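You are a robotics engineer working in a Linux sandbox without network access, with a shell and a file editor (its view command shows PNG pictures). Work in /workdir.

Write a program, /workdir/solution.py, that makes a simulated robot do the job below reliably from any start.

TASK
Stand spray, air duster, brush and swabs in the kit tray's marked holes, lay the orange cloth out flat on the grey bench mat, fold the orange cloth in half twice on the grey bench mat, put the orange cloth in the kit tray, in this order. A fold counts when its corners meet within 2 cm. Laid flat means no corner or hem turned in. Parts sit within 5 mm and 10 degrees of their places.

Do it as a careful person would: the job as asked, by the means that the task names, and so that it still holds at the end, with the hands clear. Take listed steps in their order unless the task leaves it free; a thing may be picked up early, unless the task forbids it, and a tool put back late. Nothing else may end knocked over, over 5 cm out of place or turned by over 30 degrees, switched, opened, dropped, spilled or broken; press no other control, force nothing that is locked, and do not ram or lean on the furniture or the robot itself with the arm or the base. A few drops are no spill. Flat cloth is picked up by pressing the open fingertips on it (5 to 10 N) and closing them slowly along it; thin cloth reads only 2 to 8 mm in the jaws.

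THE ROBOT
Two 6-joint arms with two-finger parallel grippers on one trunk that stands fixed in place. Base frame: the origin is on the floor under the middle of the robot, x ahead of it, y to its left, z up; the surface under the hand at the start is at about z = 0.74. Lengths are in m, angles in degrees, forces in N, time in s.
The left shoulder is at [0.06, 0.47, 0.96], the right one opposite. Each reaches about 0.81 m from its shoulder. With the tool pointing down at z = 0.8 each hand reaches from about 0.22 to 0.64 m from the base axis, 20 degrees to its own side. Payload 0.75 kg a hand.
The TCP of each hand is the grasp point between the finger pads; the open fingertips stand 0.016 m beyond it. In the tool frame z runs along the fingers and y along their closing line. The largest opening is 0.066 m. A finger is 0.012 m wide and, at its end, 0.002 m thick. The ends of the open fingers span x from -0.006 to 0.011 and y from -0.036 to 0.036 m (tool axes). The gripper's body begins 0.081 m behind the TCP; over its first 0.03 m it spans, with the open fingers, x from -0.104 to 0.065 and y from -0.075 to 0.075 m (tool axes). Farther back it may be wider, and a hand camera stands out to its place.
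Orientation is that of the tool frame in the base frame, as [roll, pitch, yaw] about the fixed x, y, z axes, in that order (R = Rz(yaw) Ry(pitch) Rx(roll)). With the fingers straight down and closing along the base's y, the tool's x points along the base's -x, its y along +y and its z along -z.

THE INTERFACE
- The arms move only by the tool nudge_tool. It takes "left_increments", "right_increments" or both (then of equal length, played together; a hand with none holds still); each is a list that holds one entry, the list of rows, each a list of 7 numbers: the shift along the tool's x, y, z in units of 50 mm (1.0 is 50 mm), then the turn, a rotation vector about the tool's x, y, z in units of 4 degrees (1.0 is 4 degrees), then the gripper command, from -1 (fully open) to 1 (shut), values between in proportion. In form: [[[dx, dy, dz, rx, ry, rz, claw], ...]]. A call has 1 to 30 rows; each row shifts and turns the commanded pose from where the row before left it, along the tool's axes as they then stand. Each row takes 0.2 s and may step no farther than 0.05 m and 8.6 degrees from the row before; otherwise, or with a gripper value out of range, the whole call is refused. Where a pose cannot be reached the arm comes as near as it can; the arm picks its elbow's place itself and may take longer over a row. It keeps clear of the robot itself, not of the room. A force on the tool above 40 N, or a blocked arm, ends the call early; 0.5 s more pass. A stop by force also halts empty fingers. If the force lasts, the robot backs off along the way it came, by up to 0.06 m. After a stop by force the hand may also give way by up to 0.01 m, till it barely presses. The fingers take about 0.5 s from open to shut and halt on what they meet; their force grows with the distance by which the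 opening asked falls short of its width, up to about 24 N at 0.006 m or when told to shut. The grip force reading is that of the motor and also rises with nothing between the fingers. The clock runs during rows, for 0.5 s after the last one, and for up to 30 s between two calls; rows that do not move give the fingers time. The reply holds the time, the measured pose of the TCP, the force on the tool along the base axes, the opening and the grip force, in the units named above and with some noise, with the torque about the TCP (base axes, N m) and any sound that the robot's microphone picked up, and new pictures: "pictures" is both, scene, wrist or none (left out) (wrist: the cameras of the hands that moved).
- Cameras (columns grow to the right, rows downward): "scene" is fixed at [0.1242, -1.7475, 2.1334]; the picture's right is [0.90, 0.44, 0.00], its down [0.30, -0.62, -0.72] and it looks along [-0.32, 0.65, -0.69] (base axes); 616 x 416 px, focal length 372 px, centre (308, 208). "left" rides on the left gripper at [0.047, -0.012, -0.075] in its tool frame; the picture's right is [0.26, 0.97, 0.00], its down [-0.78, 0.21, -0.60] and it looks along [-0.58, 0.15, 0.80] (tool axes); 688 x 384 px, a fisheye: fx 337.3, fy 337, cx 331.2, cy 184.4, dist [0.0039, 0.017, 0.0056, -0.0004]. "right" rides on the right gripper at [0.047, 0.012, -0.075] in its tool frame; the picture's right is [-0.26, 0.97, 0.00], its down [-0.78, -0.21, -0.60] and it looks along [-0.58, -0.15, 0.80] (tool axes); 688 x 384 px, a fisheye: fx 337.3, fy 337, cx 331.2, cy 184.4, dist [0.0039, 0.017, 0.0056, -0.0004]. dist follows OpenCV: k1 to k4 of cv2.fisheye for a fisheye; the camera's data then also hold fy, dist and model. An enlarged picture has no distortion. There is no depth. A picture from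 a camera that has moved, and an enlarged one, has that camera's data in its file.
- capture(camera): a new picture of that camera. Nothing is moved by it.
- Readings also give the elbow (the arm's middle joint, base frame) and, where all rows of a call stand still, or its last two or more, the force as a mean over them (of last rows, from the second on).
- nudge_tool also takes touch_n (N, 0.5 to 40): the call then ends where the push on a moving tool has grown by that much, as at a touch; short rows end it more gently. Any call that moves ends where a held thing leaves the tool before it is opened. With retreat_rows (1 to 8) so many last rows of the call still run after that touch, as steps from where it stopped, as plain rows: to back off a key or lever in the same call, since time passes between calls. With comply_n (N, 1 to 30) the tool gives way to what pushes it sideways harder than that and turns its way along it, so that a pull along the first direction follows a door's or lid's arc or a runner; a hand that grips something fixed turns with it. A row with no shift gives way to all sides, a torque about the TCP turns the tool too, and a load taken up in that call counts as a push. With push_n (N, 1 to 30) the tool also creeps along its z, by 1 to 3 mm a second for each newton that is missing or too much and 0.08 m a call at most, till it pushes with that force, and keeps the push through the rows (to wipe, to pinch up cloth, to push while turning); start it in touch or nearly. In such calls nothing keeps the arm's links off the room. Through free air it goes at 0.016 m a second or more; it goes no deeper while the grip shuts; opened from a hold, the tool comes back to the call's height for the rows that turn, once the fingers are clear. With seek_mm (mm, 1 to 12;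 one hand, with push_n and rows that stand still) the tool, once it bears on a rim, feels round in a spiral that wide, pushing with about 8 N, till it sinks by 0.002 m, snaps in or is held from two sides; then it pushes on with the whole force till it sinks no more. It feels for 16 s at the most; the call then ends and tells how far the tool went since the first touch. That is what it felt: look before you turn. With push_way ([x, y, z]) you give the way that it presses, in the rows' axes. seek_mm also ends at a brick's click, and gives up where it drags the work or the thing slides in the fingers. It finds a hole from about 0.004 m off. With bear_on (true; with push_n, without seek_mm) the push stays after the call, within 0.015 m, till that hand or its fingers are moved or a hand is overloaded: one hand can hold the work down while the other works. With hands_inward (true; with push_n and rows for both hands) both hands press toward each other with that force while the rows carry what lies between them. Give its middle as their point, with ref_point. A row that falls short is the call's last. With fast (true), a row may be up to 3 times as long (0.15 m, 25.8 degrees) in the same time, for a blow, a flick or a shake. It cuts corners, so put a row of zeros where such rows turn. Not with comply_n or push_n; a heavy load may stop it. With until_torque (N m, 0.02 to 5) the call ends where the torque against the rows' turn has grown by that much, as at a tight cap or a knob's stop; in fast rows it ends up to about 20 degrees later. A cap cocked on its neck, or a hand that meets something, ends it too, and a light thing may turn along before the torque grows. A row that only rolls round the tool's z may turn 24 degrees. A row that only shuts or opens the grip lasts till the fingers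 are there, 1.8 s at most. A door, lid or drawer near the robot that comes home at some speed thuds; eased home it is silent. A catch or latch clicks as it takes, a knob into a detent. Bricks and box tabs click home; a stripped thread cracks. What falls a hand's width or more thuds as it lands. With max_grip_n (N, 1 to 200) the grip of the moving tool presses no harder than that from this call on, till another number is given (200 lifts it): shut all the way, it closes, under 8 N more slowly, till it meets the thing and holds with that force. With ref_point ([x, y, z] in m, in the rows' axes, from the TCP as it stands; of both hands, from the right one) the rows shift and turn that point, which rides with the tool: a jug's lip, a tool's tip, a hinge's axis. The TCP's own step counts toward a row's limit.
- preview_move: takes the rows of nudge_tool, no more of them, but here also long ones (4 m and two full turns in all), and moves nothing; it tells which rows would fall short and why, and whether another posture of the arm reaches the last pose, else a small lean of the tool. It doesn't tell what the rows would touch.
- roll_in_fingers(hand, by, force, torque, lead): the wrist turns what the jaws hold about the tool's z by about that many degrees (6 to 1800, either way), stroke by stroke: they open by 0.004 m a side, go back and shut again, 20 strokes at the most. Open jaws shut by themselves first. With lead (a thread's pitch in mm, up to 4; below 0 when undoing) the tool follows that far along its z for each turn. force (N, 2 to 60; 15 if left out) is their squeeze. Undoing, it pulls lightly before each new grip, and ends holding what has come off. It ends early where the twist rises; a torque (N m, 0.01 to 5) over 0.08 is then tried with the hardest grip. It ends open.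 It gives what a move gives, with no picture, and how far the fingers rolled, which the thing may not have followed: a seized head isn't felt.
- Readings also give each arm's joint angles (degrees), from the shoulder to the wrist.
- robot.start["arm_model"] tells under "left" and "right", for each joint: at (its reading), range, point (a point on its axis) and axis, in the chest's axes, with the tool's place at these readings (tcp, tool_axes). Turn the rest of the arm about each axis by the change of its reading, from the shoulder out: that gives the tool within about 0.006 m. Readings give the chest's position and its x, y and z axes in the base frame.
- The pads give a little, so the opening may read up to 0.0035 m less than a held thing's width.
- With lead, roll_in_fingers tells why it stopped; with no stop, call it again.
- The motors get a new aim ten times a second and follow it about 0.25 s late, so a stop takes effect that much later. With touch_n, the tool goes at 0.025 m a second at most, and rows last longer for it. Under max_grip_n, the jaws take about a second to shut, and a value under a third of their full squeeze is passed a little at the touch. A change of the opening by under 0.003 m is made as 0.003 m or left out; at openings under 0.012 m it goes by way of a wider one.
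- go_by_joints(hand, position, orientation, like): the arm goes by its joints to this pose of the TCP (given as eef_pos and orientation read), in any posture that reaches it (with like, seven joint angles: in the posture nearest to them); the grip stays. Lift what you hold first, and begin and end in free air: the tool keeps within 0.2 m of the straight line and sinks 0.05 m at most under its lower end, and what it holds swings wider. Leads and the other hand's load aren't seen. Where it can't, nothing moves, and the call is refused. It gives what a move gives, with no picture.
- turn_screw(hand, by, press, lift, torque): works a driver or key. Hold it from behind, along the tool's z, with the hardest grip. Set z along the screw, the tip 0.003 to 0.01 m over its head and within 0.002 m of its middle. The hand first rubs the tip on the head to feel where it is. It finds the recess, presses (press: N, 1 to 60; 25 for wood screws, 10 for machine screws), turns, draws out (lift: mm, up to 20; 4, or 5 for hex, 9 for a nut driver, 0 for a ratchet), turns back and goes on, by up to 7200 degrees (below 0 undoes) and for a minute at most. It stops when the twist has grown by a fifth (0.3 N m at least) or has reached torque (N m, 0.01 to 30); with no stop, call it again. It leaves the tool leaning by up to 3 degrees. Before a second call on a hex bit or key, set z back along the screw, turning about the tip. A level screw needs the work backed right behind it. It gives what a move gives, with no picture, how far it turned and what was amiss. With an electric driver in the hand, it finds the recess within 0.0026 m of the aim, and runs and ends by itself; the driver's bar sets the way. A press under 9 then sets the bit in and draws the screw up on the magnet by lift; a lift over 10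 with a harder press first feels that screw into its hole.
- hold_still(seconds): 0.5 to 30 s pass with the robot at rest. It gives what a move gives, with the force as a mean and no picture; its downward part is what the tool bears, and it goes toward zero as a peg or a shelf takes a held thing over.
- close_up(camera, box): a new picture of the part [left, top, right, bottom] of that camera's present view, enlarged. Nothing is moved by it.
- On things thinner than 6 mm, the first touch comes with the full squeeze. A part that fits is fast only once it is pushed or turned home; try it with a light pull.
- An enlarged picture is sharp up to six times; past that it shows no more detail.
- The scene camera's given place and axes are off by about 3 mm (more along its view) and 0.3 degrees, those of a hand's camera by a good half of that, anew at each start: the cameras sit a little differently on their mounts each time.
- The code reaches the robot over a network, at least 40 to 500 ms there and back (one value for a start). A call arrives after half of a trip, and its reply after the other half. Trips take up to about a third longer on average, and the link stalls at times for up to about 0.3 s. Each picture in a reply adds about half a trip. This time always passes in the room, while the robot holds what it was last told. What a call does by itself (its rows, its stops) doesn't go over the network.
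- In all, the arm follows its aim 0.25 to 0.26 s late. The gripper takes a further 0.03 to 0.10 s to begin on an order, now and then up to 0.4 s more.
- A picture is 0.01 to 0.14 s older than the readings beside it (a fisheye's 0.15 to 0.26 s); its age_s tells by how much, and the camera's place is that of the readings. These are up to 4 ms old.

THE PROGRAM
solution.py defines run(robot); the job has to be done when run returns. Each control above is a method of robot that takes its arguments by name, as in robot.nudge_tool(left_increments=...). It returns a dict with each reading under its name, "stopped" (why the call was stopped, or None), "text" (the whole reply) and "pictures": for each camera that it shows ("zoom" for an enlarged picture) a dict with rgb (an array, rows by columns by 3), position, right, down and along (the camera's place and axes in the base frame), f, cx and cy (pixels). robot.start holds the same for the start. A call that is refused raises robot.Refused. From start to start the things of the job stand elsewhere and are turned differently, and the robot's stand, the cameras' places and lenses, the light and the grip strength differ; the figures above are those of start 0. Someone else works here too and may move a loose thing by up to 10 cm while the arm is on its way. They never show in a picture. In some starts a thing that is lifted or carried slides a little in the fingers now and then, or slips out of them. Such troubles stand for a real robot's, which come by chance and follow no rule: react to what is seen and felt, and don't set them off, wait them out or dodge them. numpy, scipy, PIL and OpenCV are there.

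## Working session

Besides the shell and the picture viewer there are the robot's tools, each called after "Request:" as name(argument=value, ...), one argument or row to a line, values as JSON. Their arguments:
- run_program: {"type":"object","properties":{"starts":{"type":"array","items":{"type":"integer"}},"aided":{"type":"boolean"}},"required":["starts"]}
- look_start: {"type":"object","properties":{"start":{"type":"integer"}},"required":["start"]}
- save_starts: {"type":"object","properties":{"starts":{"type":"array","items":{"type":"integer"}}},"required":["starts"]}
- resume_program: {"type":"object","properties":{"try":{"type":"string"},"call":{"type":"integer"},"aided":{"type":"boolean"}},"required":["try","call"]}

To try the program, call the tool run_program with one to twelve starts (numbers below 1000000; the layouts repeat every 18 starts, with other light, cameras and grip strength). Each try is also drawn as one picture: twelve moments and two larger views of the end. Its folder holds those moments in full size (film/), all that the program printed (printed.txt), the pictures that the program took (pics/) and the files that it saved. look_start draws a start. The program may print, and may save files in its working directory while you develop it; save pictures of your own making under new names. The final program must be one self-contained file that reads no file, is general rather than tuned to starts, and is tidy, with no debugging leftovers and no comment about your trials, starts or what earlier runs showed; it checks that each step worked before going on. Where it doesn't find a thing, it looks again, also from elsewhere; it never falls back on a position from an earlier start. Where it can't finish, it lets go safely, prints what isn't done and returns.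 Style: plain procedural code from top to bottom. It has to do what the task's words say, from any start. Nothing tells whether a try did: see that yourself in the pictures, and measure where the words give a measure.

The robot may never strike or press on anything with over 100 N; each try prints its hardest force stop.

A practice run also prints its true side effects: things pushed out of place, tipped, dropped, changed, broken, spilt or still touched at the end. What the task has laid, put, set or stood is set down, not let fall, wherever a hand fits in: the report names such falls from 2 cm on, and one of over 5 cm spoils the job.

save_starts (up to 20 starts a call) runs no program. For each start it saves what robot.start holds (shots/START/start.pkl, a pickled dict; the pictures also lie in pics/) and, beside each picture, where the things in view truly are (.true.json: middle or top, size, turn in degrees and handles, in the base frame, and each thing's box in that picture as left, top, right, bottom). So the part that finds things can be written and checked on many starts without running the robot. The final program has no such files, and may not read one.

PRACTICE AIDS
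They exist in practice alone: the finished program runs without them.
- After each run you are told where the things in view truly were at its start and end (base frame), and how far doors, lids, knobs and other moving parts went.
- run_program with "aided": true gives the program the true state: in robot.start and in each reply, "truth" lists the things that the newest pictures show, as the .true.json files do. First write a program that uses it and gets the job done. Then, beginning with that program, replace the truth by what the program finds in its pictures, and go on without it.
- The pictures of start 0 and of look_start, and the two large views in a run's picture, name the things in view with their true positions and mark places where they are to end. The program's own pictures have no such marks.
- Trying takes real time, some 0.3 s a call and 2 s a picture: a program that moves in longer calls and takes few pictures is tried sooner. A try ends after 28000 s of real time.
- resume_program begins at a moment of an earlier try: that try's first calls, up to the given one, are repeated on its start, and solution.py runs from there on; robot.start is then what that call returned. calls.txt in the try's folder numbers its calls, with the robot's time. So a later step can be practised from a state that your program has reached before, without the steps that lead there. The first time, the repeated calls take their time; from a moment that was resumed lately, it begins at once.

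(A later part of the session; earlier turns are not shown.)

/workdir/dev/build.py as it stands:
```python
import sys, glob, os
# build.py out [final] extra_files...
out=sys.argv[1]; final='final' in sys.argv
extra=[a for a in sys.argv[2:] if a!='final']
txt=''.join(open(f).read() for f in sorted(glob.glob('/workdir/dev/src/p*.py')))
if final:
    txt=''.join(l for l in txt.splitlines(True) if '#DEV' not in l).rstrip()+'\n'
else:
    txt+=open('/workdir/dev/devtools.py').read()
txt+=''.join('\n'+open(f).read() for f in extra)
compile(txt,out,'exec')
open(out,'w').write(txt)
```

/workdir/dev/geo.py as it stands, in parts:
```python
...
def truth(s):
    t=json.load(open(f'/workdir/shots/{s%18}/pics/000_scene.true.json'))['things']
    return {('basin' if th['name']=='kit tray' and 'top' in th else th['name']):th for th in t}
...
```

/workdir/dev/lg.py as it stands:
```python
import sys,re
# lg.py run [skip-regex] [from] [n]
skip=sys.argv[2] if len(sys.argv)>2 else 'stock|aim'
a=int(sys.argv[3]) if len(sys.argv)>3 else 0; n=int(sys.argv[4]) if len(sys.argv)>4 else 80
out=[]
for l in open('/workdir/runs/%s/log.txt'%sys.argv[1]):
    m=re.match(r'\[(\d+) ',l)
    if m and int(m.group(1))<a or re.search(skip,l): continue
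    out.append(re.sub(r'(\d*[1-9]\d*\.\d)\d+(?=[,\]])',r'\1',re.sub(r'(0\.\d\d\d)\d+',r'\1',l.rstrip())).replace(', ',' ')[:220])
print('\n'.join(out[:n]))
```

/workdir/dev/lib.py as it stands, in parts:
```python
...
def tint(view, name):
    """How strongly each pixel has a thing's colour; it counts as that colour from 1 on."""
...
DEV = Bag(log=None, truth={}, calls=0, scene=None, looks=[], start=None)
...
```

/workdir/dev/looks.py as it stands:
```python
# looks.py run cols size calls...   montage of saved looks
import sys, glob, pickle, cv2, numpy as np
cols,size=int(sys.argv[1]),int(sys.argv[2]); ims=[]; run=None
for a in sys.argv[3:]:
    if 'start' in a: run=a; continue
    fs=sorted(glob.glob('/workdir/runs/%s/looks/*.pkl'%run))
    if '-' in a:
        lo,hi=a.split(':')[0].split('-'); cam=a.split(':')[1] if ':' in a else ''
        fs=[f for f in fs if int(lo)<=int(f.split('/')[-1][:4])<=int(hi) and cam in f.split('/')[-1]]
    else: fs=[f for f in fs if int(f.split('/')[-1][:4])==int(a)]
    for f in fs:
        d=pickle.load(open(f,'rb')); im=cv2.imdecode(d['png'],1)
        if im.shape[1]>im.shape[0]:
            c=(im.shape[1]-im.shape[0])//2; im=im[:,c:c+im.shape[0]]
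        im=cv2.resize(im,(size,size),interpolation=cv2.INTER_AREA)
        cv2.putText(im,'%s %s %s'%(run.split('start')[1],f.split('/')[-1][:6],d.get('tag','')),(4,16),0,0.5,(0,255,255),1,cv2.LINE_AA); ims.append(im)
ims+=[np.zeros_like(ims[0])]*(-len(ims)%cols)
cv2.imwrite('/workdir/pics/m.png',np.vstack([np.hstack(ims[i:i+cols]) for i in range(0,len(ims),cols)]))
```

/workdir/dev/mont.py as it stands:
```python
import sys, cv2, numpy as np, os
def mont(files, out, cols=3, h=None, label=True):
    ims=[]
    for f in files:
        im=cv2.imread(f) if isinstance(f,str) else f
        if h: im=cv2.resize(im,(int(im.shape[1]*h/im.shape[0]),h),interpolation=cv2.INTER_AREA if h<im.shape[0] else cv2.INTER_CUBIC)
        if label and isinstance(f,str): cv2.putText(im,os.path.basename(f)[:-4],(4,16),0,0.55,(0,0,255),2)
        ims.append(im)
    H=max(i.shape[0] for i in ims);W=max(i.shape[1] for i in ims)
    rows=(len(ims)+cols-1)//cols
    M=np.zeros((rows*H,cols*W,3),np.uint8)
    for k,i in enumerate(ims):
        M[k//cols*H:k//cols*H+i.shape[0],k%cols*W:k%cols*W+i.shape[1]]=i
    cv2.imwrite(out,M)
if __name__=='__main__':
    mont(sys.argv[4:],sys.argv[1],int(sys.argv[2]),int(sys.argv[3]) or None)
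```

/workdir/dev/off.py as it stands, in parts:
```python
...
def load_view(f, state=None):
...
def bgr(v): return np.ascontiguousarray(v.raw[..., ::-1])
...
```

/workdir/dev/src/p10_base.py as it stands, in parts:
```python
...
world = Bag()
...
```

```bash
cd /workdir && cat dev/src/p50_items.py dev/devtools.py dev/ex.py dev/e5.py
```

```text
# ---------------------------------------------------------------- standing the items in the tray

PAD = np.array([0.003, 0.0, 0.0])
CAMERA = np.array([0.047, 0.0, -0.075])
BACK_OFF = 0.085
LEAN = 6.0
STOCK_LOOKS = [(0.34, 0.16, 1.05, 0, 5, 0), (0.40, 0.32, 1.02, -55, 8, 0)]


def take_stock(views):
    """Notes where the cloth and the loose items are."""
    map_heap(views)
    for name in ITEMS.keys() - world.filled:
        place = find_item(name, views)
        world.places.pop(name, None)
        if place is not None:
            world.places[name] = place
        log("stock", name, place)  #DEV


def look_round(places):
    views = []
    for place in places:
        goals = {hand: mirrored(hand, *place) for hand in HANDS}
        move({hand: [(at_height(pose(hand)[0], max(pose(hand)[0][2], 0.93)), pose(hand)[1]), goals[hand]]
              for hand in HANDS}, 0.045, rest=1)
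        views += [look(hand) for hand in HANDS]
    return views


def search_items():
    """Looks round until every item that is still to be placed has been found."""
    views = []
    for places in (STOCK_LOOKS, SURVEY[1:5], SECOND_SURVEY):
        views += look_round(places)
        take_stock(views)
        if len(world.places) == len(ITEMS):
            return


def hole_point(name, z=RACK_TOP):
    return to_base(world.tray, (HOLE_X, HOLES[name][0], z))


def jaw_gap(name):
    return min(2 * max(ITEMS[name].radius, ITEMS[name].cap) + 0.024, OPEN)


def backed_off(goal, distance=BACK_OFF):
    return goal[0] - distance * unit(goal[1][:, 2] - UP), goal[1]


def in_tool(goal, place):
    return goal[1].T @ (place[0] - goal[0]), goal[1].T @ place[1]


def in_base(goal, hold):
    return goal[0] + goal[1] @ hold[0], goal[1] @ hold[1]


def held_place(hand):
    return in_base(pose(hand), world.held[hand])


def upright_pose(hold, foot, yaw, lean=(0, 0, 0)):
    """The tool's pose that has a held item upright, or leaning (way and degrees), with its foot at a point."""
    axis = tool(yaw) @ hold[1]
    axes = turn(unit(np.cross(axis, UP)) * np.arccos(np.clip(axis[2], -1, 1))) @ tool(yaw)
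    axes = turn(np.cross(UP, np.radians(lean))) @ axes
    return foot - axes @ hold[0], axes


def merit(hand, name, goal, lift=0.07):
    """How good a pose at an item is, for room round the hand and for reach; below 0 it won't do."""
    poses = [goal, backed_off(goal), (goal[0] + UP * lift, goal[1])]
    reach = min(ease(hand, *each) for each in poses)
    if reach < 1.5 or abs(tool_angles(hand, goal[1])[0] + 45 * SIDE[hand]) > 170:
        return -1.0
    cloud = swept(hand_points(jaw_gap(name)), between(hand, goal, poses[1], np.linspace(0, 1, 6)))
    gap = min(room(cloud, name, cloth=False).min(), cloth_distance(cloud).min() + 0.006, cloud[..., 2].min() - TABLE + 0.006)
    return -1.0 if gap < 0.004 else min(gap / 0.018, 1) + 0.5 * min(reach / 10, 1)


def grips(hand, name):
    """Poses at which a hand can grip an item, with their merits, the best first."""
    foot, axis = world.places[name]
    point = foot + axis * ITEMS[name].grip
    if axis[2] > 0.7:
        outward = bearing(point - SHOULDER[hand])
        options = [(tool(outward + swing, pitch), abs(pitch - 27) / 60 + abs(swing) / 300)
                   for pitch in (18, 27, 36, 45, 54) for swing in range(-180, 180, 15)]
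    else:
        point = at_height(foot + axis * 0.05, max(point[2], TABLE + 0.0195))
        options = [(tool(bearing(way * axis), -way * pitch), 0.2 - 0.2 * way + (30 - pitch) / 60)
                   for way in (1, -1) for pitch in (30, 20)]
    rated = []
    for axes, cost in options:
        goal = point - axes @ PAD, axes
        value = merit(hand, name, goal)
        if value > 0:
            sight = np.linspace(goal[0] + axes @ CAMERA, foot + 0.015 * axis, 12)
            rated.append((value - cost - 0.4 * (room(sight, name, cloth=False).min() < 0.008), goal))
    return sorted(rated, key=lambda option: -option[0])


def best_yaw(hand, name, hold, foot, yaws, lift=0.0):
    """The merit of the best yaw for setting a held item down at a point, and that yaw."""
    return max((merit(hand, name, upright_pose(hold, foot, yaw), lift) - 0.001 * rank, yaw) for rank, yaw in enumerate(yaws))


def hole_yaw(name, hold):
    return best_yaw("right", name, hold, hole_point(name, TRAY_FLOOR), (75, 60, 90, 45, 105, 30, 15, 0), 0.06)


def grip_for_hole(name):
    """The right hand's best grip with which the item can go straight into its hole, or None."""
    fits = {}
    for _, goal in grips("right", name) if world.places[name][1][2] > 0.7 else ():
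        pitch = round(tool_angles("right", goal[1])[1])
        if pitch not in fits:
            fits[pitch] = pitch <= 45 and hole_yaw(name, in_tool(goal, world.places[name]))[0] > 0
        if fits[pitch]:
            return goal
    return None


def free_spot(hand, name, hold):
    """A place on the mat to stand a held item where the right hand can take it, and the yaw for it."""
    spots = to_base(world.mat, level_grid(0.03 - np.array(MAT_HALF), np.subtract(MAT_HALF, 0.03), TABLE, 0.02)).reshape(-1, 3)
    gaps = np.minimum(room(spots + UP * 0.01, name), room(spots + UP * 0.08, name)) - ITEMS[name].radius
    far = np.maximum(*(norm((spots - SHOULDER[each])[:, :2]) for each in (hand, "right")))
    order = np.argsort(np.maximum(far, 0.55) - 2 * np.minimum(gaps, 0.04) + 0.02 * norm(spots - pose(hand)[0]))
    known = world.places[name]
    try:
        for handy, spot in product((True, False), spots[order][gaps[order] > 0.015][:60]):
            outward = bearing(spot - SHOULDER[hand])
            value, yaw = best_yaw(hand, name, hold, spot, [outward + swing for swing in (0, 30, -30, 60, -60, 120, -120, 180)], 0.06)
            world.places[name] = spot, UP
            if value > 0 and (not handy or grip_for_hole(name)):
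                return spot, yaw
        raise Failed("there is no free place on the mat for the " + name)
    finally:
        world.places[name] = known


def holds_item(hand, name):
    item = ITEMS[name]
    return 2 * min(item.radius, item.cap) - 0.006 < opening(hand) < 2 * max(item.radius, item.cap) + 0.004


def pick_item(hand, name, goal):
    """Grips an item, aiming anew just before. Returns whether it is held."""
    place = world.places[name]
    world.jaws[hand] = jaw_gap(name)
    if travel(hand, backed_off(goal)):
        return False
    for stage in (backed_off(goal), backed_off(goal, 0.04)):
        if move({hand: [(stage[0] + world.places[name][0] - place[0], stage[1])]}, 0.02, rest=1):
            return False
        view = look(hand, NEAR)
        seen, count = fit_item(name, world.places[name], [view], STANDING if place[1][2] > 0.7 else LYING)
        log("aim", name, count, likeness(name, seen, [view]), (seen[0] - world.places[name][0]) * 1000)  #DEV
        if count < 12 or norm(seen[0] - place[0]) > 0.01:
            return False
        world.places[name] = seen
    goal = goal[0] + seen[0] - place[0], goal[1]
    if move({hand: [goal]}, 0.012):
        return False
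    move({hand: [(goal[0] + (goal[0] - pose(hand)[0]) * [1, 1, 0], goal[1])]})
    set_jaws({hand: 2 * ITEMS[name].radius - 0.008}, rows=5)
    set_jaws({hand: 0.0})
    log("gripped", name, opening(hand), world.reply[hand + "_grip_force"], (pose(hand)[0] - goal[0]) * 1000)  #DEV
    if not holds_item(hand, name):
        return False
    foot, axis = in_tool(pose(hand), seen)
    world.held[hand] = world.grasp = foot * [1, 0, 1], unit(axis * [1, 0, 1])
    return True


def let_go(hand, name):
    """Opens the jaws round an item and draws back from it."""
    world.held.pop(hand, None)
    world.jaws[hand] = opening(hand)
    set_jaws({hand: jaw_gap(name)}, rows=3)
    move({hand: [backed_off(pose(hand), 0.03), backed_off(pose(hand))]}, 0.015)


def check_hold(hand, name):
    """Looks at how the item sits in the fingers now. Returns the picture, or None if the item is gone."""
    for _ in range(3):
        if not holds_item(hand, name):
            return None
        view = look(hand, NEAR)
        place = find_in_fingers(name, view, in_base(pose(hand), world.grasp))
        if place is not None:
            log("hold", name, (in_tool(pose(hand), place)[0] - world.held[hand][0]) * 1000, np.degrees(in_tool(pose(hand), place)[1] - world.held[hand][1]))  #DEV
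            world.held[hand] = in_tool(pose(hand), place)
            break
        move({hand: [(pose(hand)[0] + 0.02 * UP, pose(hand)[1])]}, rest=1)
    outline = project(view, item_points(name, held_place(hand)))
    cv2.fillConvexPoly(view.clear, cv2.convexHull(np.round(outline).astype(np.int32)), 0)
    return view


def carry(hand, name, foot, yaw):
    """Takes the held item's foot to a point. Returns a picture from there, or None if that fails."""
    if held_place(hand)[0][2] < TABLE + 0.025:
        position, axes = pose(hand)
        move({hand: [(position + UP * (0.04 if held_place(hand)[1][2] > 0.7 else 0.09), axes)]}, 0.015, rest=1)
        if check_hold(hand, name) is None:
            return None
    for _ in range(4):
        points = np.vstack([hand_points(opening(hand)), item_points(name, world.held[hand])])
        stopped = travel(hand, upright_pose(world.held[hand], foot, yaw), points, name, 0.03)
        view = check_hold(hand, name)
        if view is None or not stopped and norm(held_place(hand)[0] - foot) < 0.018:
            return view
    return None


def guide(hand, yaw, foot, lean=(0, 0, 0)):
    """Brings the held item's foot down to a point, making up for how it trails. Returns the point to aim at."""
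    aim = foot
    for height in (0.012, 0.005, 0.0):
        move({hand: [upright_pose(world.held[hand], aim + height * UP, yaw, lean)]}, 0.008)
        aim = aim + 0.8 * np.clip(foot - held_place(hand)[0], -0.005, 0.005) * [1, 1, 0]
    return aim


def lower(hand, yaw, aim, floor, limit, lean=(0, 0, 0)):
    """Lowers the held item in small steps until its foot is down at the floor or the upward force is at the limit."""
    for _ in range(20):
        if force(hand)[2] > limit or held_place(hand)[0][2] < floor:
            break
        aim = aim - 0.0015 * UP
        move({hand: [upright_pose(world.held[hand], aim, yaw, lean)]})
    log("lowered", held_place(hand)[0] * 1000, (held_place(hand)[0] - aim) * 1000, force(hand), limit)  #DEV
    return aim


def stand_on_mat(hand, name):
    """Sets the held item down where the right hand can take it."""
    for _ in range(3):
        spot, yaw = free_spot(hand, name, world.held[hand])
        log("spot", spot, yaw)  #DEV
        if carry(hand, name, spot + 0.035 * UP, yaw) is not None:
            aim = guide(hand, yaw, spot + 0.006 * UP)
            lower(hand, yaw, aim, TABLE - 0.008, force(hand)[2] + 3)
            world.places[name] = at_height(held_place(hand)[0], TABLE), UP
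            return True
        if not holds_item(hand, name):
            break
    return False


def refit_tray(view, name):
    """Corrects the tray's frame from a picture of an item's hole. Returns whether that hole is seen."""
    shifts = level_grid((-0.02, -0.02), (0.0201, 0.0201), 0, 0.001).reshape(-1, 3)
    ring = np.array([heading(angle) for angle in range(0, 360, 12)])
    inner, outer = (project(view, hole_point(name) + shifts[:, None] + (HOLES[name][1] + gap) * ring)
                    for gap in (-0.0012, 0.0012))
    seen = np.minimum(sample(view.clear, inner), sample(view.clear, outer)) > 0.99
    dark = sample(view.grey, outer) < 0.75 * np.percentile(view.grey, 97)
    scores = (seen * dark * np.clip((sample(view.light, outer) - sample(view.light, inner)) / 0.25, -1, 1)).mean(1)
    log("hole", scores.max(), shifts[scores.argmax()] * 1000)  #DEV
    if scores.max() < 0.3:
        return False
    world.tray = world.tray + shifts[scores.argmax()]
    view.marks = []
    mark_rack(view, 6)
    if view.marks:
        adjust([view], 2, slice(37, 39), 2)
    for other in world.filled:
        world.places[other] = hole_point(other, TRAY_FLOOR), UP
    return True


def enter_hole(name, yaw, camera, side):
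    """Lowers the item into its hole: straight, or leaning to a side, its low edge first. Returns whether it went in."""
    hand, way = "right", side * heading(yaw + 90)
    lean = LEAN * way
    edge = ITEMS[name].radius * np.sin(np.radians(norm(lean)))
    aim = guide(hand, yaw, hole_point(name, RACK_TOP + edge + 0.004) - 0.0025 * way, lean)
    free = min(force(hand)[2], 1.0)
    if side:
        aim = lower(hand, yaw, aim, RACK_TOP - edge - 0.001, free + 2, lean) + 0.0035 * way - 0.003 * UP
        move({hand: [upright_pose(world.held[hand], aim + 0.003 * way + 0.002 * UP, yaw, lean),
                     upright_pose(world.held[hand], aim, yaw)]}, 0.002)
        aim = aim - 0.001 * way
    aim = lower(hand, yaw, aim, RACK_TOP - 0.008, free + (5 if side else 3))
    foot = held_place(hand)[0]
    if foot[2] < RACK_TOP - 0.008 and force(hand)[2] < free + 5:
        aim = aim + (TRAY_FLOOR + 0.006 - foot[2]) * UP
        move({hand: [upright_pose(world.held[hand], aim, yaw)]}, 0.004)
        lower(hand, yaw, aim, TRAY_FLOOR - 0.006, free + 5)
        if held_place(hand)[0][2] < TRAY_FLOOR + 0.008:
            return True
    elif not side and abs(foot[2] - RACK_TOP) < 0.008:
        # The foot rests on the rack, which tells how far from the camera it is.
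        world.held[hand] = in_tool(pose(hand), (foot + (foot - camera) * (RACK_TOP - foot[2]) / (foot - camera)[2],
                                                held_place(hand)[1]))
    move({hand: [upright_pose(world.held[hand], at_height(held_place(hand)[0], RACK_TOP + 0.03), yaw)]}, 0.008)
    return False


def stand_in_hole(name):
    """Puts the item that the right hand holds into its hole. Returns whether it went in."""
    hand = "right"
    for sides in ((0, 0, 1), (0, -1), (0, 1)):
        value, yaw = hole_yaw(name, world.held[hand])
        view = carry(hand, name, hole_point(name) + 0.035 * UP, yaw) if value > 0 else None
        if view is None or hole_yaw(name, world.held[hand])[0] < 0:
            return False
        if not refit_tray(view, name):
            continue
        camera = hole_point(name) + view.position - held_place(hand)[0]
        if any(enter_hole(name, yaw, camera, side) for side in sides):
            world.places[name] = hole_point(name, TRAY_FLOOR), UP
            return True
    return False


def stand_item(name):
    for _ in range(10):
        if name not in world.places:
            search_items()
        if name not in world.places:
            raise Failed("the " + name + " was not found")
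        hand, goal = "right", grip_for_hole(name)
        direct = goal is not None
        if not direct:
            options = sorted(((value, each, grip) for each in HANDS for value, grip in grips(each, name)[:8]), key=lambda option: -option[0])
            if not options:
                raise Failed("no hand can get at the " + name)
            _, hand, goal = options[0]
        log("plan", name, hand, direct, tool_angles(hand, goal[1]))  #DEV
        if pose(OTHER[hand])[0][1] * SIDE[OTHER[hand]] < 0.28:
            park(OTHER[hand])
        held = pick_item(hand, name, goal)
        if held and direct and stand_in_hole(name):
            let_go(hand, name)
            world.filled.add(name)
            return
        stood = held and holds_item(hand, name) and stand_on_mat(hand, name)
        let_go(hand, name)
        if not stood:
            search_items()
    raise Failed("the " + name + " could not be stood in its hole")



# ================================================================ DEV TOOLS
import os, pickle, time
np.set_printoptions(suppress=True, linewidth=200, precision=4)
DEV = Bag(log=None, truth={}, calls=0, scene=None, looks=[], start=None)


def log(*items):
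    if DEV.log is None:
        DEV.log = open('log.txt', 'w')
    now = getattr(world, 'reply', {}).get('time_s', 0)
    print('[%d %.0f]' % (DEV.calls, now), *[np.round(x, 4).tolist() if isinstance(x, np.ndarray) else round(float(x), 4) if isinstance(x, (float, np.floating)) else x for x in items], file=DEV.log, flush=True)


class Spy:
    def __init__(self, robot):
        self.inner, self.start, self.Refused = robot, robot.start, robot.Refused
        self.note(robot.start)
        if 'truth' in robot.start and 'kit tray' not in DEV.truth:
            self.note(robot.capture(camera='scene'))
        DEV.start = int(os.getcwd().rsplit('start', 1)[1].split('_')[0]) if 'start' in os.getcwd() else -1
        DEV.scene = robot.start.get('pictures', {}).get('scene')
        if DEV.scene is None:
            DEV.scene = robot.capture(camera='scene')['pictures']['scene']

    def note(self, reply):
        for thing in reply.get('truth', []):
            DEV.truth['basin' if thing['name'] == 'kit tray' and 'top' in thing else thing['name']] = thing

    def __getattr__(self, name):
        def call(**kw):
            reply = getattr(self.inner, name)(**kw)
            DEV.calls += 1
            self.note(reply)
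            if reply.get('stopped'):
                log('STOP', reply['stopped'])
            if name in ('nudge_tool', 'go_by_joints'):
                extra = [l for l in reply['text'].split('\n') if not l.startswith(('left_', 'right_', 'time_s', 'chest', 'stopped', 'truth')) and 'joints allow' not in l]
                if extra: log('TEXT', ' | '.join(extra)[:400])
            if name == 'close_up':
                picture = reply['pictures']['zoom']
                state = {k: getattr(world, k, None) for k in ('error', 'mat', 'tray', 'filled', 'cast', 'places', 'held')}
                os.makedirs('looks', exist_ok=True)
                with open('looks/%04d_%s.pkl' % (DEV.calls, kw['camera']), 'wb') as f:
                    pickle.dump(dict(camera=kw['camera'], picture={k: v for k, v in picture.items() if k != 'rgb'},
                                     png=cv2.imencode('.png', np.asarray(picture['rgb'])[..., ::-1], [cv2.IMWRITE_PNG_COMPRESSION, 1])[1],
                                     reply={k: v for k, v in world.reply.items() if k not in ('pictures', 'text', 'truth')},
                                     state=state, truth=dict(DEV.truth), tag=getattr(DEV, 'tag', '')), f)
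            return reply
        return call


def gauge():
    if not hasattr(DEV, 'gauge') or getattr(DEV, 'offline', False):
        DEV.gauge = (world.tray[0], world.tray[1], world.mat[2]), at_height(DEV.truth['kit tray']['centre'], 0) - [0, 0.0012, 0]
    return DEV.gauge


def mine(points):
    """True base-frame points in my calibrated frame."""
    return to_base(gauge()[0], np.asarray(points, float) - gauge()[1])


def theirs(points):
    return to_frame(gauge()[0], points) + gauge()[1]


def film(centre=(0.42, 0.0, 0.88), half=0.28, tag=''):
    s = DEV.scene
    d = np.array(centre) - s['position']; z = d @ s['along']
    u, v = s['cx'] + s['f'] * (d @ s['right']) / z, s['cy'] + s['f'] * (d @ s['down']) / z
    w = s['f'] * half / z
    DEV.tag = tag
    world.robot.close_up(camera='scene', box=[float(max(0, u - w * 1.48)), float(max(0, v - w)), float(min(616, u + w * 1.48)), float(min(416, v + w))])
    DEV.tag = ''
    t = DEV.truth.get('orange cloth')
    if t and world.tray is not None:
        log(tag, 'cloth', np.round(mine(t['own_corners']), 3), t['lies_open'], t['top_z'])


def cached_calibration():
    name = '/workdir/dev/cache/%d.pkl' % DEV.start
    if os.path.exists(name):
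        world.error, world.mat, world.tray, world.cast = pickle.load(open(name, 'rb'))
        return None
    views = calibrate()
    log('calibrated', world.debug, world.mat, world.tray)
    pickle.dump((world.error, world.mat, world.tray, world.cast), open('cal.pkl', 'wb'))
    return views
def corners():
    return mine(DEV.truth['orange cloth']['own_corners'])

def state(hand, tag=''):
    p, R = pose(hand)
    log(tag, hand, 'p', p, 'cmd-read', ((world.command[hand][0] - reading(hand)[0]) * 1000).round(1), 'F', force(hand), 'w', opening(hand), 'g', world.reply[hand + '_grip_force'])

def resync(hand, position, axes):
    position, axes = motor_pose(hand, np.asarray(position, float), axes)
    try:
        world.reply = world.robot.go_by_joints(hand=hand, position=[float(v) for v in position], orientation=[float(v) for v in Rotation.from_matrix(axes).as_euler('xyz', degrees=True)], like=[float(v) for v in world.reply[hand + '_joint angles']])
        world.command[hand] = (position, axes)
    except world.robot.Refused as e:
        log('REFUSED', e)
        world.command[hand] = reading(hand)

def pinch0(hand, point, yaw, width=0.04, push=7, pitch=0, z=TABLE, rows=10, films=False, lift=0.025):
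    R = tool(yaw, pitch)
    tip = at_height(point, z)
    world.jaws[hand] = width
    goal = (tip + UP * 0.015 - R[:, 2] * TIP, R)
    move({hand: [(goal[0] + UP * 0.09, R), goal]}, step=0.025)
    settle({hand: goal}, 0.002, 2)
    way = list(map(float, R.T @ -UP))
    set_jaws({hand: width}, rows=8, push_n=push, push_way=way)
    state(hand, 'pressed')
    for k in range(3):
        s = set_jaws({hand: 0.0}, rows=rows, rest=2, push_n=push, push_way=way)
        state(hand, 'closed')
        if not s: break
        world.jaws[hand] = opening(hand)
    if films: film(tip + UP * 0.02, 0.1, 'closed')
    p = pose(hand)[0]
    world.command[hand] = (reading(hand)[0] - UP * 0.022, world.command[hand][1])
    move({hand: [(p + UP * lift, R)]}, step=0.015)
    state(hand, 'lifted')
    resync(hand, p + UP * lift, R)
    state(hand, 'resynced')
    return opening(hand) > 0.0015

def park(*hands):
    move({h: [(at_height(pose(h)[0], max(pose(h)[0][2], 0.9)), pose(h)[1]), mirrored(h, 0.33, 0.16, 1.04, -15, 5, 0)] for h in hands}, rest=1)

def cloth_now(tag):
    film((0.42, 0.02, 0.78), 0.2, tag)
def run(robot):
    begin(Spy(robot))
    views = cached_calibration()
    try:
        take_stock(views) if views else search_items()
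        for name in ITEMS:
            stand_item(name)
        park(*HANDS)
    except Failed as e:
        print('FAILED', e)
```

```bash
cd /workdir && python3 dev/lg.py 014_start9 'xxxx' 0 200 | cut -c1-220 | tail -80; cat dev/e3.py; cat dev/off.py
```

```text
[6 5] stock air duster (array([0.427 0.121 0.74  ]) array([-0.  0.  1.]))
[6 5] stock swabs (array([0.717 0.265 0.74  ]) array([-0. -0.  1.]))
[6 5] stock brush (array([0.299 0.140 0.74  ]) array([-0.     -0.000  1.    ]))
[6 5] stock spray (array([0.466 0.182 0.74  ]) array([-0. -0.  1.]))
[6 5] plan spray left False [-80.2 27.0 0.0]
[9 9] aim spray 34 1.0 [-0.641 -0.789 0.016]
[11 11] aim spray 28 1.0 [0.355 -0.050 0.033]
[15 16] gripped spray 0.029 25.6 [0.709 -1.8 1.0]
[15 16] spot [0.316 0.010 0.74] -30.859
[17 18] fingers 1.396 0.002 0.0 33
[17 18] hold spray [-0.751 0.106 -3.2] [0.669 0.992 -0.332]
[19 22] fingers 1.346 0.002 0.0 33
[19 22] hold spray [-0.814 -0.092 1.1] [0.162 0.031 -0.080]
[28 30] lowered [315.2 11.5 742.7] [3.8 -0.467 5.7] [-0.9 2.5 4.1] 3.4
[30 34] plan spray right True [47.0 27.0 0.0]
[34 41] aim spray 37 0.945 [1.9 0.006 0.023]
[36 42] aim spray 35 0.945 [-0.000 0.064 0.065]
[40 48] gripped spray 0.029 25.2 [2.2 1.9 1.3]
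[42 49] fingers 1.396 0.002 0.0 31
[42 49] hold spray [-1.4 -0.279 -2.3] [1.1 0.578 -0.546]
[44 53] fingers 1.396 0.002 0.0 29
[44 53] hold spray [-0.327 0.014 -0.387] [0.372 -0.015 -0.178]
[44 53] hole 0.666 [0.0 0.0 0.0]
[57 64] lowered [573.0 -211.6 766.0] [-0.812 4.3 2.6] [2.1 0.0 0.5] 3.9
[63 69] lowered [573.6 -211.1 747.1] [-0.288 4.8 7.2] [-3.8 -1.9 7.3] 5.9
[65 74] plan air duster right True [43.1 45.0 0.0]
[68 78] aim air duster 37 1.0 [0.109 0.409 0.083]
[70 80] aim air duster 23 0.945 [-0.071 0.757 0.113]
[74 85] gripped air duster 0.036 25.9 [0.941 0.416 -2.2]
[76 86] fingers 1.4298 0.000 -0.025 28
[76 86] hold air duster [-2.1 -0.202 0.477] [2.2 0.178 -2.0]
[78 91] fingers 1.3965 0.000 -0.025 26
[78 91] hold air duster [-0.188 -0.244 0.173] [0.057 0.124 -0.049]
[78 91] hole 0.5 [1.0 0.0 0.0]
[83 96] lowered [570.6 -266.1 775.0] [-6.9 5.1 -0.339] [-3.5 -0.3 3.4] 3.3
[96 107] lowered [575.6 -265.0 764.7] [-5.3 5.2 -0.151] [-3.8 -1.2 1.1] 3.7
[103 114] lowered [576.1 -261.7 746.2] [-4.8 8.5 5.0] [-4.4 -0.8 5.9] 5.7
[105 118] plan brush right True [68.5 27.0 -0.0]
[108 123] aim brush 40 1.0 [0.078 0.840 0.002]
[110 125] aim brush 40 1.0 [-0.297 -0.069 -0.001]
[114 130] gripped brush 0.016 25.9 [0.384 2.1 -1.0]
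[116 132] fingers 1.4965 0.000 -0.025 39
[116 132] hold brush [-1.2 -0.298 -0.558] [1.6 0.353 -0.772]
[118 138] fingers 1.4965 0.000 -0.025 39
[118 138] hold brush [0.460 0.341 -0.397] [0.159 -0.088 -0.073]
[118 138] hole 0.993 [0.0 0.0 0.0]
[131 149] lowered [573.7 -321.2 765.8] [-1.0 4.5 2.4] [1.0 0.3 0.7] 4.0
[138 155] lowered [573.4 -321.0 745.0] [-1.3 4.7 6.4] [-4.7 -1.0 8.1] 6.0
[140 159] plan swabs left False [-17.2 36.0 0.0]
[143 164] aim swabs 35 1.0 [-0.602 -2.3 0.04]
[145 165] aim swabs 21 1.0 [0.483 -0.062 0.045]
[149 171] gripped swabs 0.022 26.4 [0.998 -1.5 -2.2]
[149 171] spot [0.316 0.010 0.74] -30.859
[151 172] fingers 1.1465 0.000 0.025 38
[151 172] hold swabs [-1.4 1.9 -4.2] [2.0 -1.1 -1.3]
[153 177] fingers 1.1177 0.017 0.15 17
[153 177] hold swabs [-0.789 -0.375 -15.5] [-8.9 0.151 7.2]
[155 178] fingers 1.169 0.023 0.35 16
[155 178] hold swabs [2.7 -0.097 -13.4] [-8.8 -0.214 11.2]
[161 184] lowered [317.2 8.8 758.4] [7.1 -6.5 16.9] [-2.5 3.4 12.7] 11.3
[163 189] plan swabs right True [61.7 27.0 0.0]
[167 196] aim swabs 2 0.012 [-0.404 0.026 -0.0]
[175 205] stock swabs (array([ 0.341 -0.004  0.752]) array([-0.847  0.531  0.001]))
[175 205] plan swabs left False [-32.0 20.0 -0.0]
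[178 210] aim swabs 31 1.0 [-1.2 -0.010 1.6]
[180 212] aim swabs 39 1.0 [-1.8 0.888 1.6]
[184 217] gripped swabs 0.023 25.4 [0.498 -1.7 3.1]
def run(robot):
    begin(Spy(robot))
    cached_calibration()
    variant = DEV.start // 18
    world.robot.capture(camera='scene')
    c = corners()
    # outward diagonals from the picture of this layout
    dl, dr = heading(-125), heading(120)
    yl, yr = (55, -60) if variant % 2 == 0 else (10, -15)
    okl = pinch0('left', c[3] + dl * 0.032, yl)
    okr = pinch0('right', c[2] + dr * 0.032, yr)
    film(tag='pinched')
    y0, half = 0.02, 0.122
    Rl, Rr = (tool(45), tool(-45)) if variant % 2 == 0 else (tool(0), tool(0))
    def both(x, z, h=half):
        return {'left': [([x, y0 + h, z], Rl)], 'right': [([x, y0 - h, z], Rr)]}
    move(both(0.40, 0.95, 0.11), step=0.03)
    move(both(0.28, 1.07), step=0.03, rest=3); state('left'); state('right'); film((0.3, 0, 0.92), tag='hang')
    move(both(0.24, 1.03), step=0.02)
    move(both(0.33, 0.98), step=0.025)
    move(both(0.45, 0.84), step=0.025); film(tag='mid')
    move(both(0.51, 0.77), step=0.02, rest=1); state('left'); state('right'); cloth_now('laid')
    set_jaws({'left': 0.045, 'right': 0.045}, rows=3)
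    park('left', 'right'); cloth_now('released'); look('left'); look('right')
    # fold 1: near edge to far edge
    c = corners(); order = np.argsort(c[:, 0]); near, far = c[order[:2]], c[order[2:]]
    near, far = near[np.argsort(-near[:, 1])], far[np.argsort(-far[:, 1])]
    d = unit(at_height(far.mean(0) - near.mean(0), 0)); e = unit(at_height(near[0] - near[1], 0))
    yaw = bearing(d)
    inset = 0.015
    pitch0, pitch1 = (0, 0) if variant < 2 else (-25, 30)
    g = [near[0] + d * inset - e * 0.03, near[1] + d * inset + e * 0.03]
    t = [far[0] - d * inset - e * 0.03, far[1] - d * inset + e * 0.03]
    for h, p in zip(HANDS, g):
        pinch0(h, p, yaw, pitch=pitch0, lift=0.02)
    paths = {}
    for h, a, b in zip(HANDS, g, t):
        paths[h] = []
        for s in np.linspace(0, 1, 13)[1:]:
            R = tool(yaw, pitch0 + s * (pitch1 - pitch0))
            u = (1 - np.cos(np.pi * s)) / 2
            paths[h].append((at_height(a + u * (b - a), TABLE + 0.016 + 0.105 * np.sin(np.pi * s)) - R[:, 2] * TIP, R))
    move({h: p[:8] for h, p in paths.items()}, step=0.02); cloth_now('arc')
    move({h: p[8:] for h, p in paths.items()}, step=0.015, rest=1); state('left'); state('right'); cloth_now('over')
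    set_jaws({'left': 0.04, 'right': 0.04}, rows=4)
    park('left', 'right'); cloth_now('folded'); look('left'); look('right')
import os, sys, glob, pickle
os.system('cd /workdir && python3 dev/build.py dev/lib.py')
sys.path.insert(0, '/workdir/dev')
from lib import *
import lib
from mont import mont
DEV.offline = True
def raw(f):
    d = pickle.load(open(f, 'rb')); d['picture']['rgb'] = cv2.imdecode(d['png'], 1)[..., ::-1].copy(); return d
def load_view(f, state=None):
    d = raw(f)
    st = d['state']
    if state is not None: st = dict(st, error=state[0], mat=state[1], tray=state[2])
    if st.get('cast') is None: st.pop('cast', 0)
    for k, v in st.items(): setattr(world, k, v)
    world.reply = d['reply']; DEV.truth = d['truth']
    v = make_view(d['camera'], d['picture']); v.name = os.path.basename(f)[:-4]; v.raw = d['picture']['rgb']; v.tag = d['tag']
    return v
def hand_looks(run):
    return [f for f in sorted(glob.glob('/workdir/runs/%s/looks/*.pkl' % run)) if 'scene' not in f]
def survey_views(run):
    st = pickle.load(open('/workdir/runs/%s/cal.pkl' % run, 'rb'))
    V = [load_view(f, st) for f in hand_looks(run)[:14]]
    world.cast = {hand: np.median([mat_colour(view) for view in V if view.hand == hand], 0) for hand in HANDS}
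    return V
def bgr(v): return np.ascontiguousarray(v.raw[..., ::-1])
def dots(im, v, P, col=(0, 0, 255), r=1):
    for u in project(v, np.asarray(P).reshape(-1, 3)):
        if abs(u).max() < 5000: cv2.circle(im, (int(round(u[0] * 16)), int(round(u[1] * 16))), int(r * 16), col, -1, cv2.LINE_AA, 4)
TRUE = {'spray': 'screen spray bottle', 'air duster': 'air duster can', 'brush': 'keyboard brush', 'swabs': 'swab tube'}
```

```bash
cd /workdir && python3 dev/looks.py 4 420 014_start9 143-185 && ls runs/014_start9/looks | sed -n 25,60p
```

```text
0155_left.pkl
0167_right.pkl
0171_left.pkl
0172_right.pkl
0174_left.pkl
0175_right.pkl
0178_left.pkl
0180_left.pkl
```

View /workdir/pics/m.png

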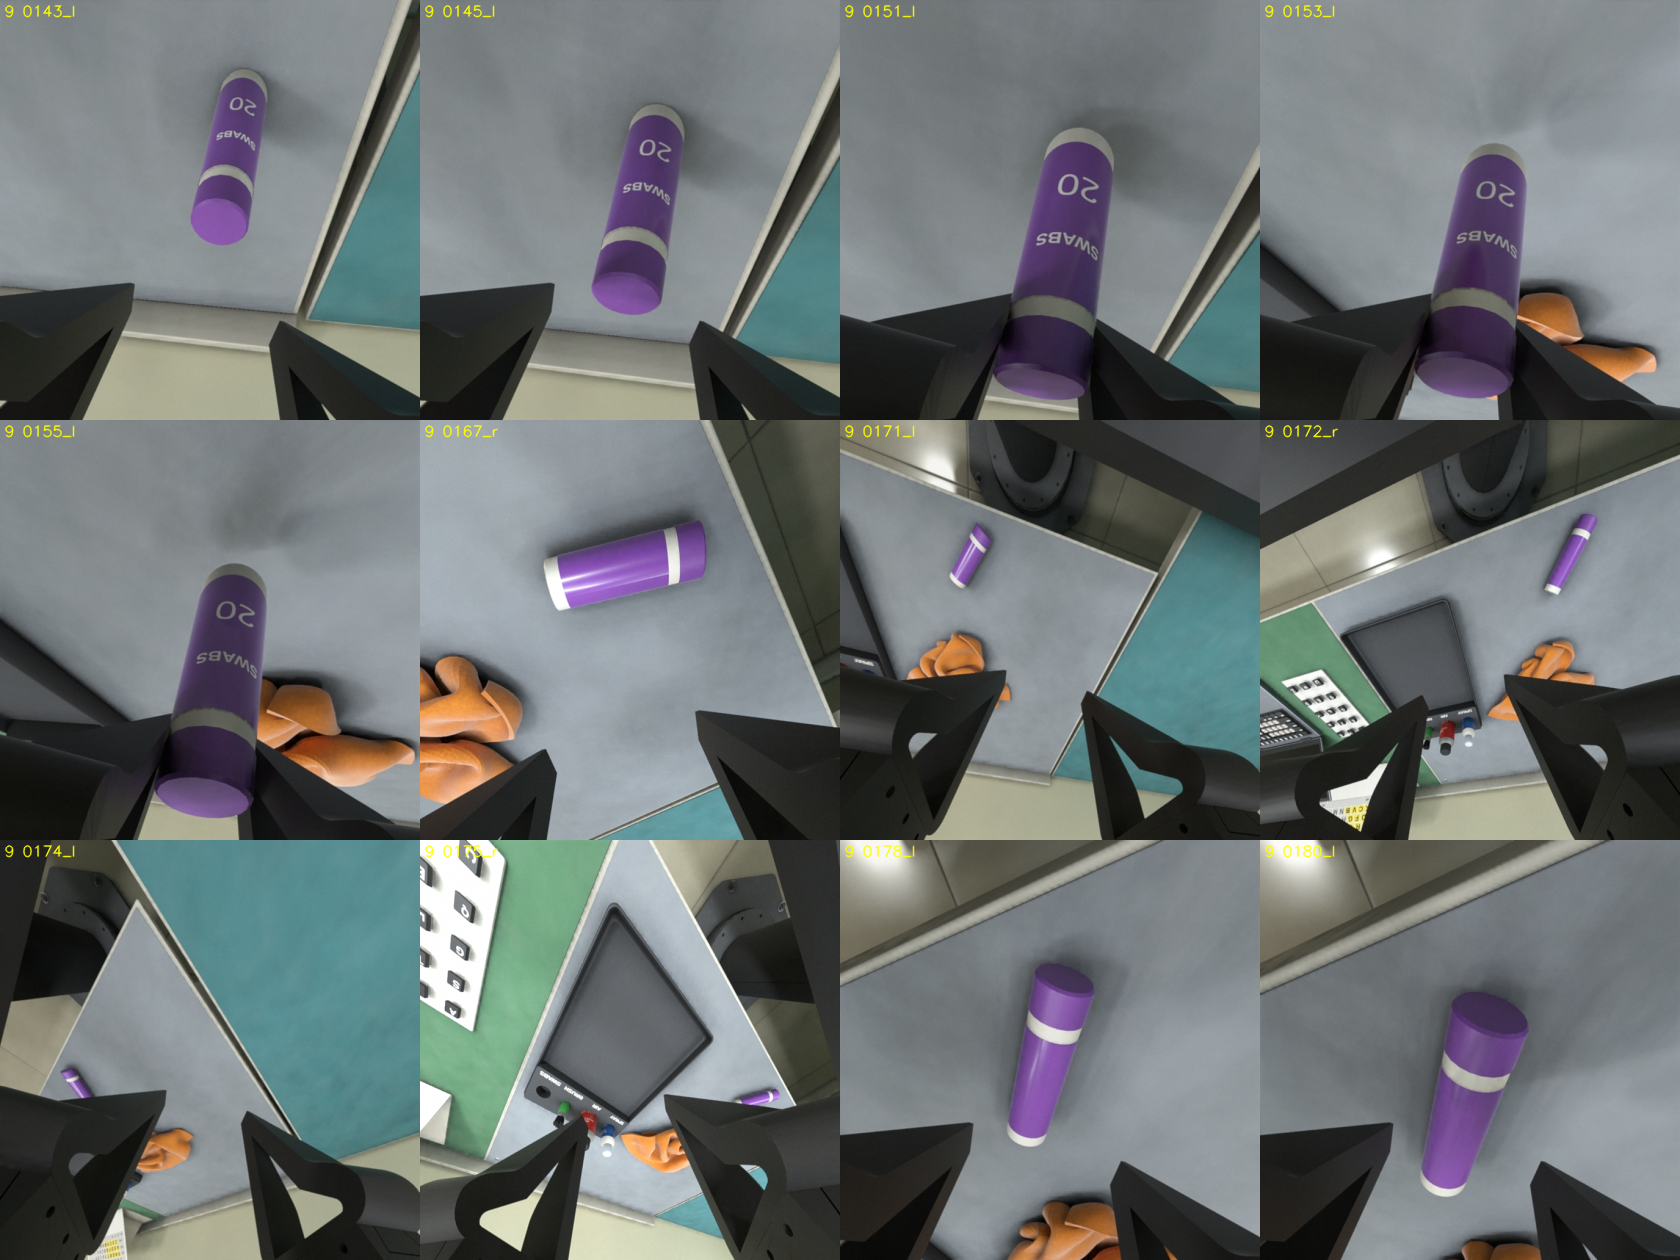

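```bash
cd /workdir && cat dev/an17.py; cat > dev/an19.py <<'E'
from off import *
ims=[]
for run,c in (('014_start9','0151_left'),('014_start9','0153_left'),('014_start9','0155_left')):
    v=load_view('/workdir/runs/%s/looks/%s.pkl'%(run,c))
    t=tint(v,'swabs'); im=bgr(v).copy()
    m=np.clip(t*60,0,255).astype(np.uint8); m=cv2.cvtColor(m,cv2.COLOR_GRAY2BGR); m[t>1,2]=255
    ims+= [np.vstack([im,m])]
    print(world.cast, DEV.truth['swab tube'])
    for y in (260,350,450,520,560,620): print(v.rgb[y,370].round(), (v.blueness[y,370]-world.cast['left'][1]).round(2),(v.greenness[y,370]-world.cast['left'][2]).round(2))
cv2.imwrite('/workdir/pics/m.png',cv2.resize(np.hstack(ims),None,fx=.7,fy=.7))
E
cd dev && python3 an19.py
```

```text
from off import *
import glob, pickle, sys
lib.log=lambda *a: None
for s,name in ((1,'spray'),(2,'air duster'),(4,'swabs'),(9,'brush')):
    for f in hand_looks('013_start%d'%s)[4:12]:
        v=load_view(f); t=DEV.truth[TRUE[name]]; tr=DEV.truth['kit tray']
        if not world.held:
            pl=world.places[name]; p2,n=fit_item(name,pl,[v],STANDING); print(name,v.name,'standing',(p2[0]+p2[1]*ITEMS[name].height/2-t['centre']).round(4)*1000,n); continue
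        pl=held_place(v.hand); p2=find_in_fingers(name,v,pl) or pl
        mid=lambda p:((p[0]+p[1]*ITEMS[name].height/2-t['centre'])*1000).round(1)
        print(name,v.name,'prior',mid(pl),'fit',mid(p2),'tilt',t.get('tilt'),np.degrees(np.arccos(p2[1][2])).round(1),'tray',((world.tray[:2]-tr['centre'][:2])*1000).round(1), t['size'])
{'left': array([142.4408,   0.0683,   0.0104], dtype=float32), 'right': array([160.1236,   0.0882,   0.0092], dtype=float32)} {'name': 'swab tube', 'centre': [0.708, 0.261, 0.798], 'size': [0.026, 0.026, 0.086], 'yaw': -104.0, 'tilt': 1, 'foot_top_z': [0.755, 0.841]}
[ 82.  54. 107.] 0.16 -0.49
[ 81.  54. 104.] 0.16 -0.46
[65. 46. 81.] 0.11 -0.38
[102. 105.  95.] -0.13 0.05
[47. 35. 65.] 0.2 -0.37
[82. 65. 92.] 0.03 -0.26
{'left': array([142.4408,   0.0683,   0.0104], dtype=float32), 'right': array([160.1236,   0.0882,   0.0092], dtype=float32)} {'name': 'swab tube', 'centre': [0.318, 0.011, 0.817], 'size': [0.026, 0.026, 0.086], 'yaw': -119.0, 'tilt': 5, 'foot_top_z': [0.773, 0.861]}
[74. 57. 94.] 0.13 -0.33
[74. 54. 93.] 0.13 -0.38
[68. 47. 83.] 0.1 -0.4
[61. 41. 74.] 0.1 -0.42
[54. 37. 67.] 0.11 -0.39
[83. 66. 95.] 0.05 -0.27
{'left': array([142.4408,   0.0683,   0.0104], dtype=float32), 'right': array([160.1236,   0.0882,   0.0092], dtype=float32)} {'name': 'swab tube', 'centre': [0.323, 0.006, 0.809], 'size': [0.026, 0.026, 0.086], 'yaw': -118.0, 'tilt': 17, 'foot_top_z': [0.764, 0.854]}
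[57. 47. 71.] 0.11 -0.26
[60. 46. 76.] 0.13 -0.32
[58. 44. 72.] 0.12 -0.32
[53. 37. 66.] 0.11 -0.39
[49. 35. 61.] 0.11 -0.36
[103.  79. 126.] 0.11 -0.33
```

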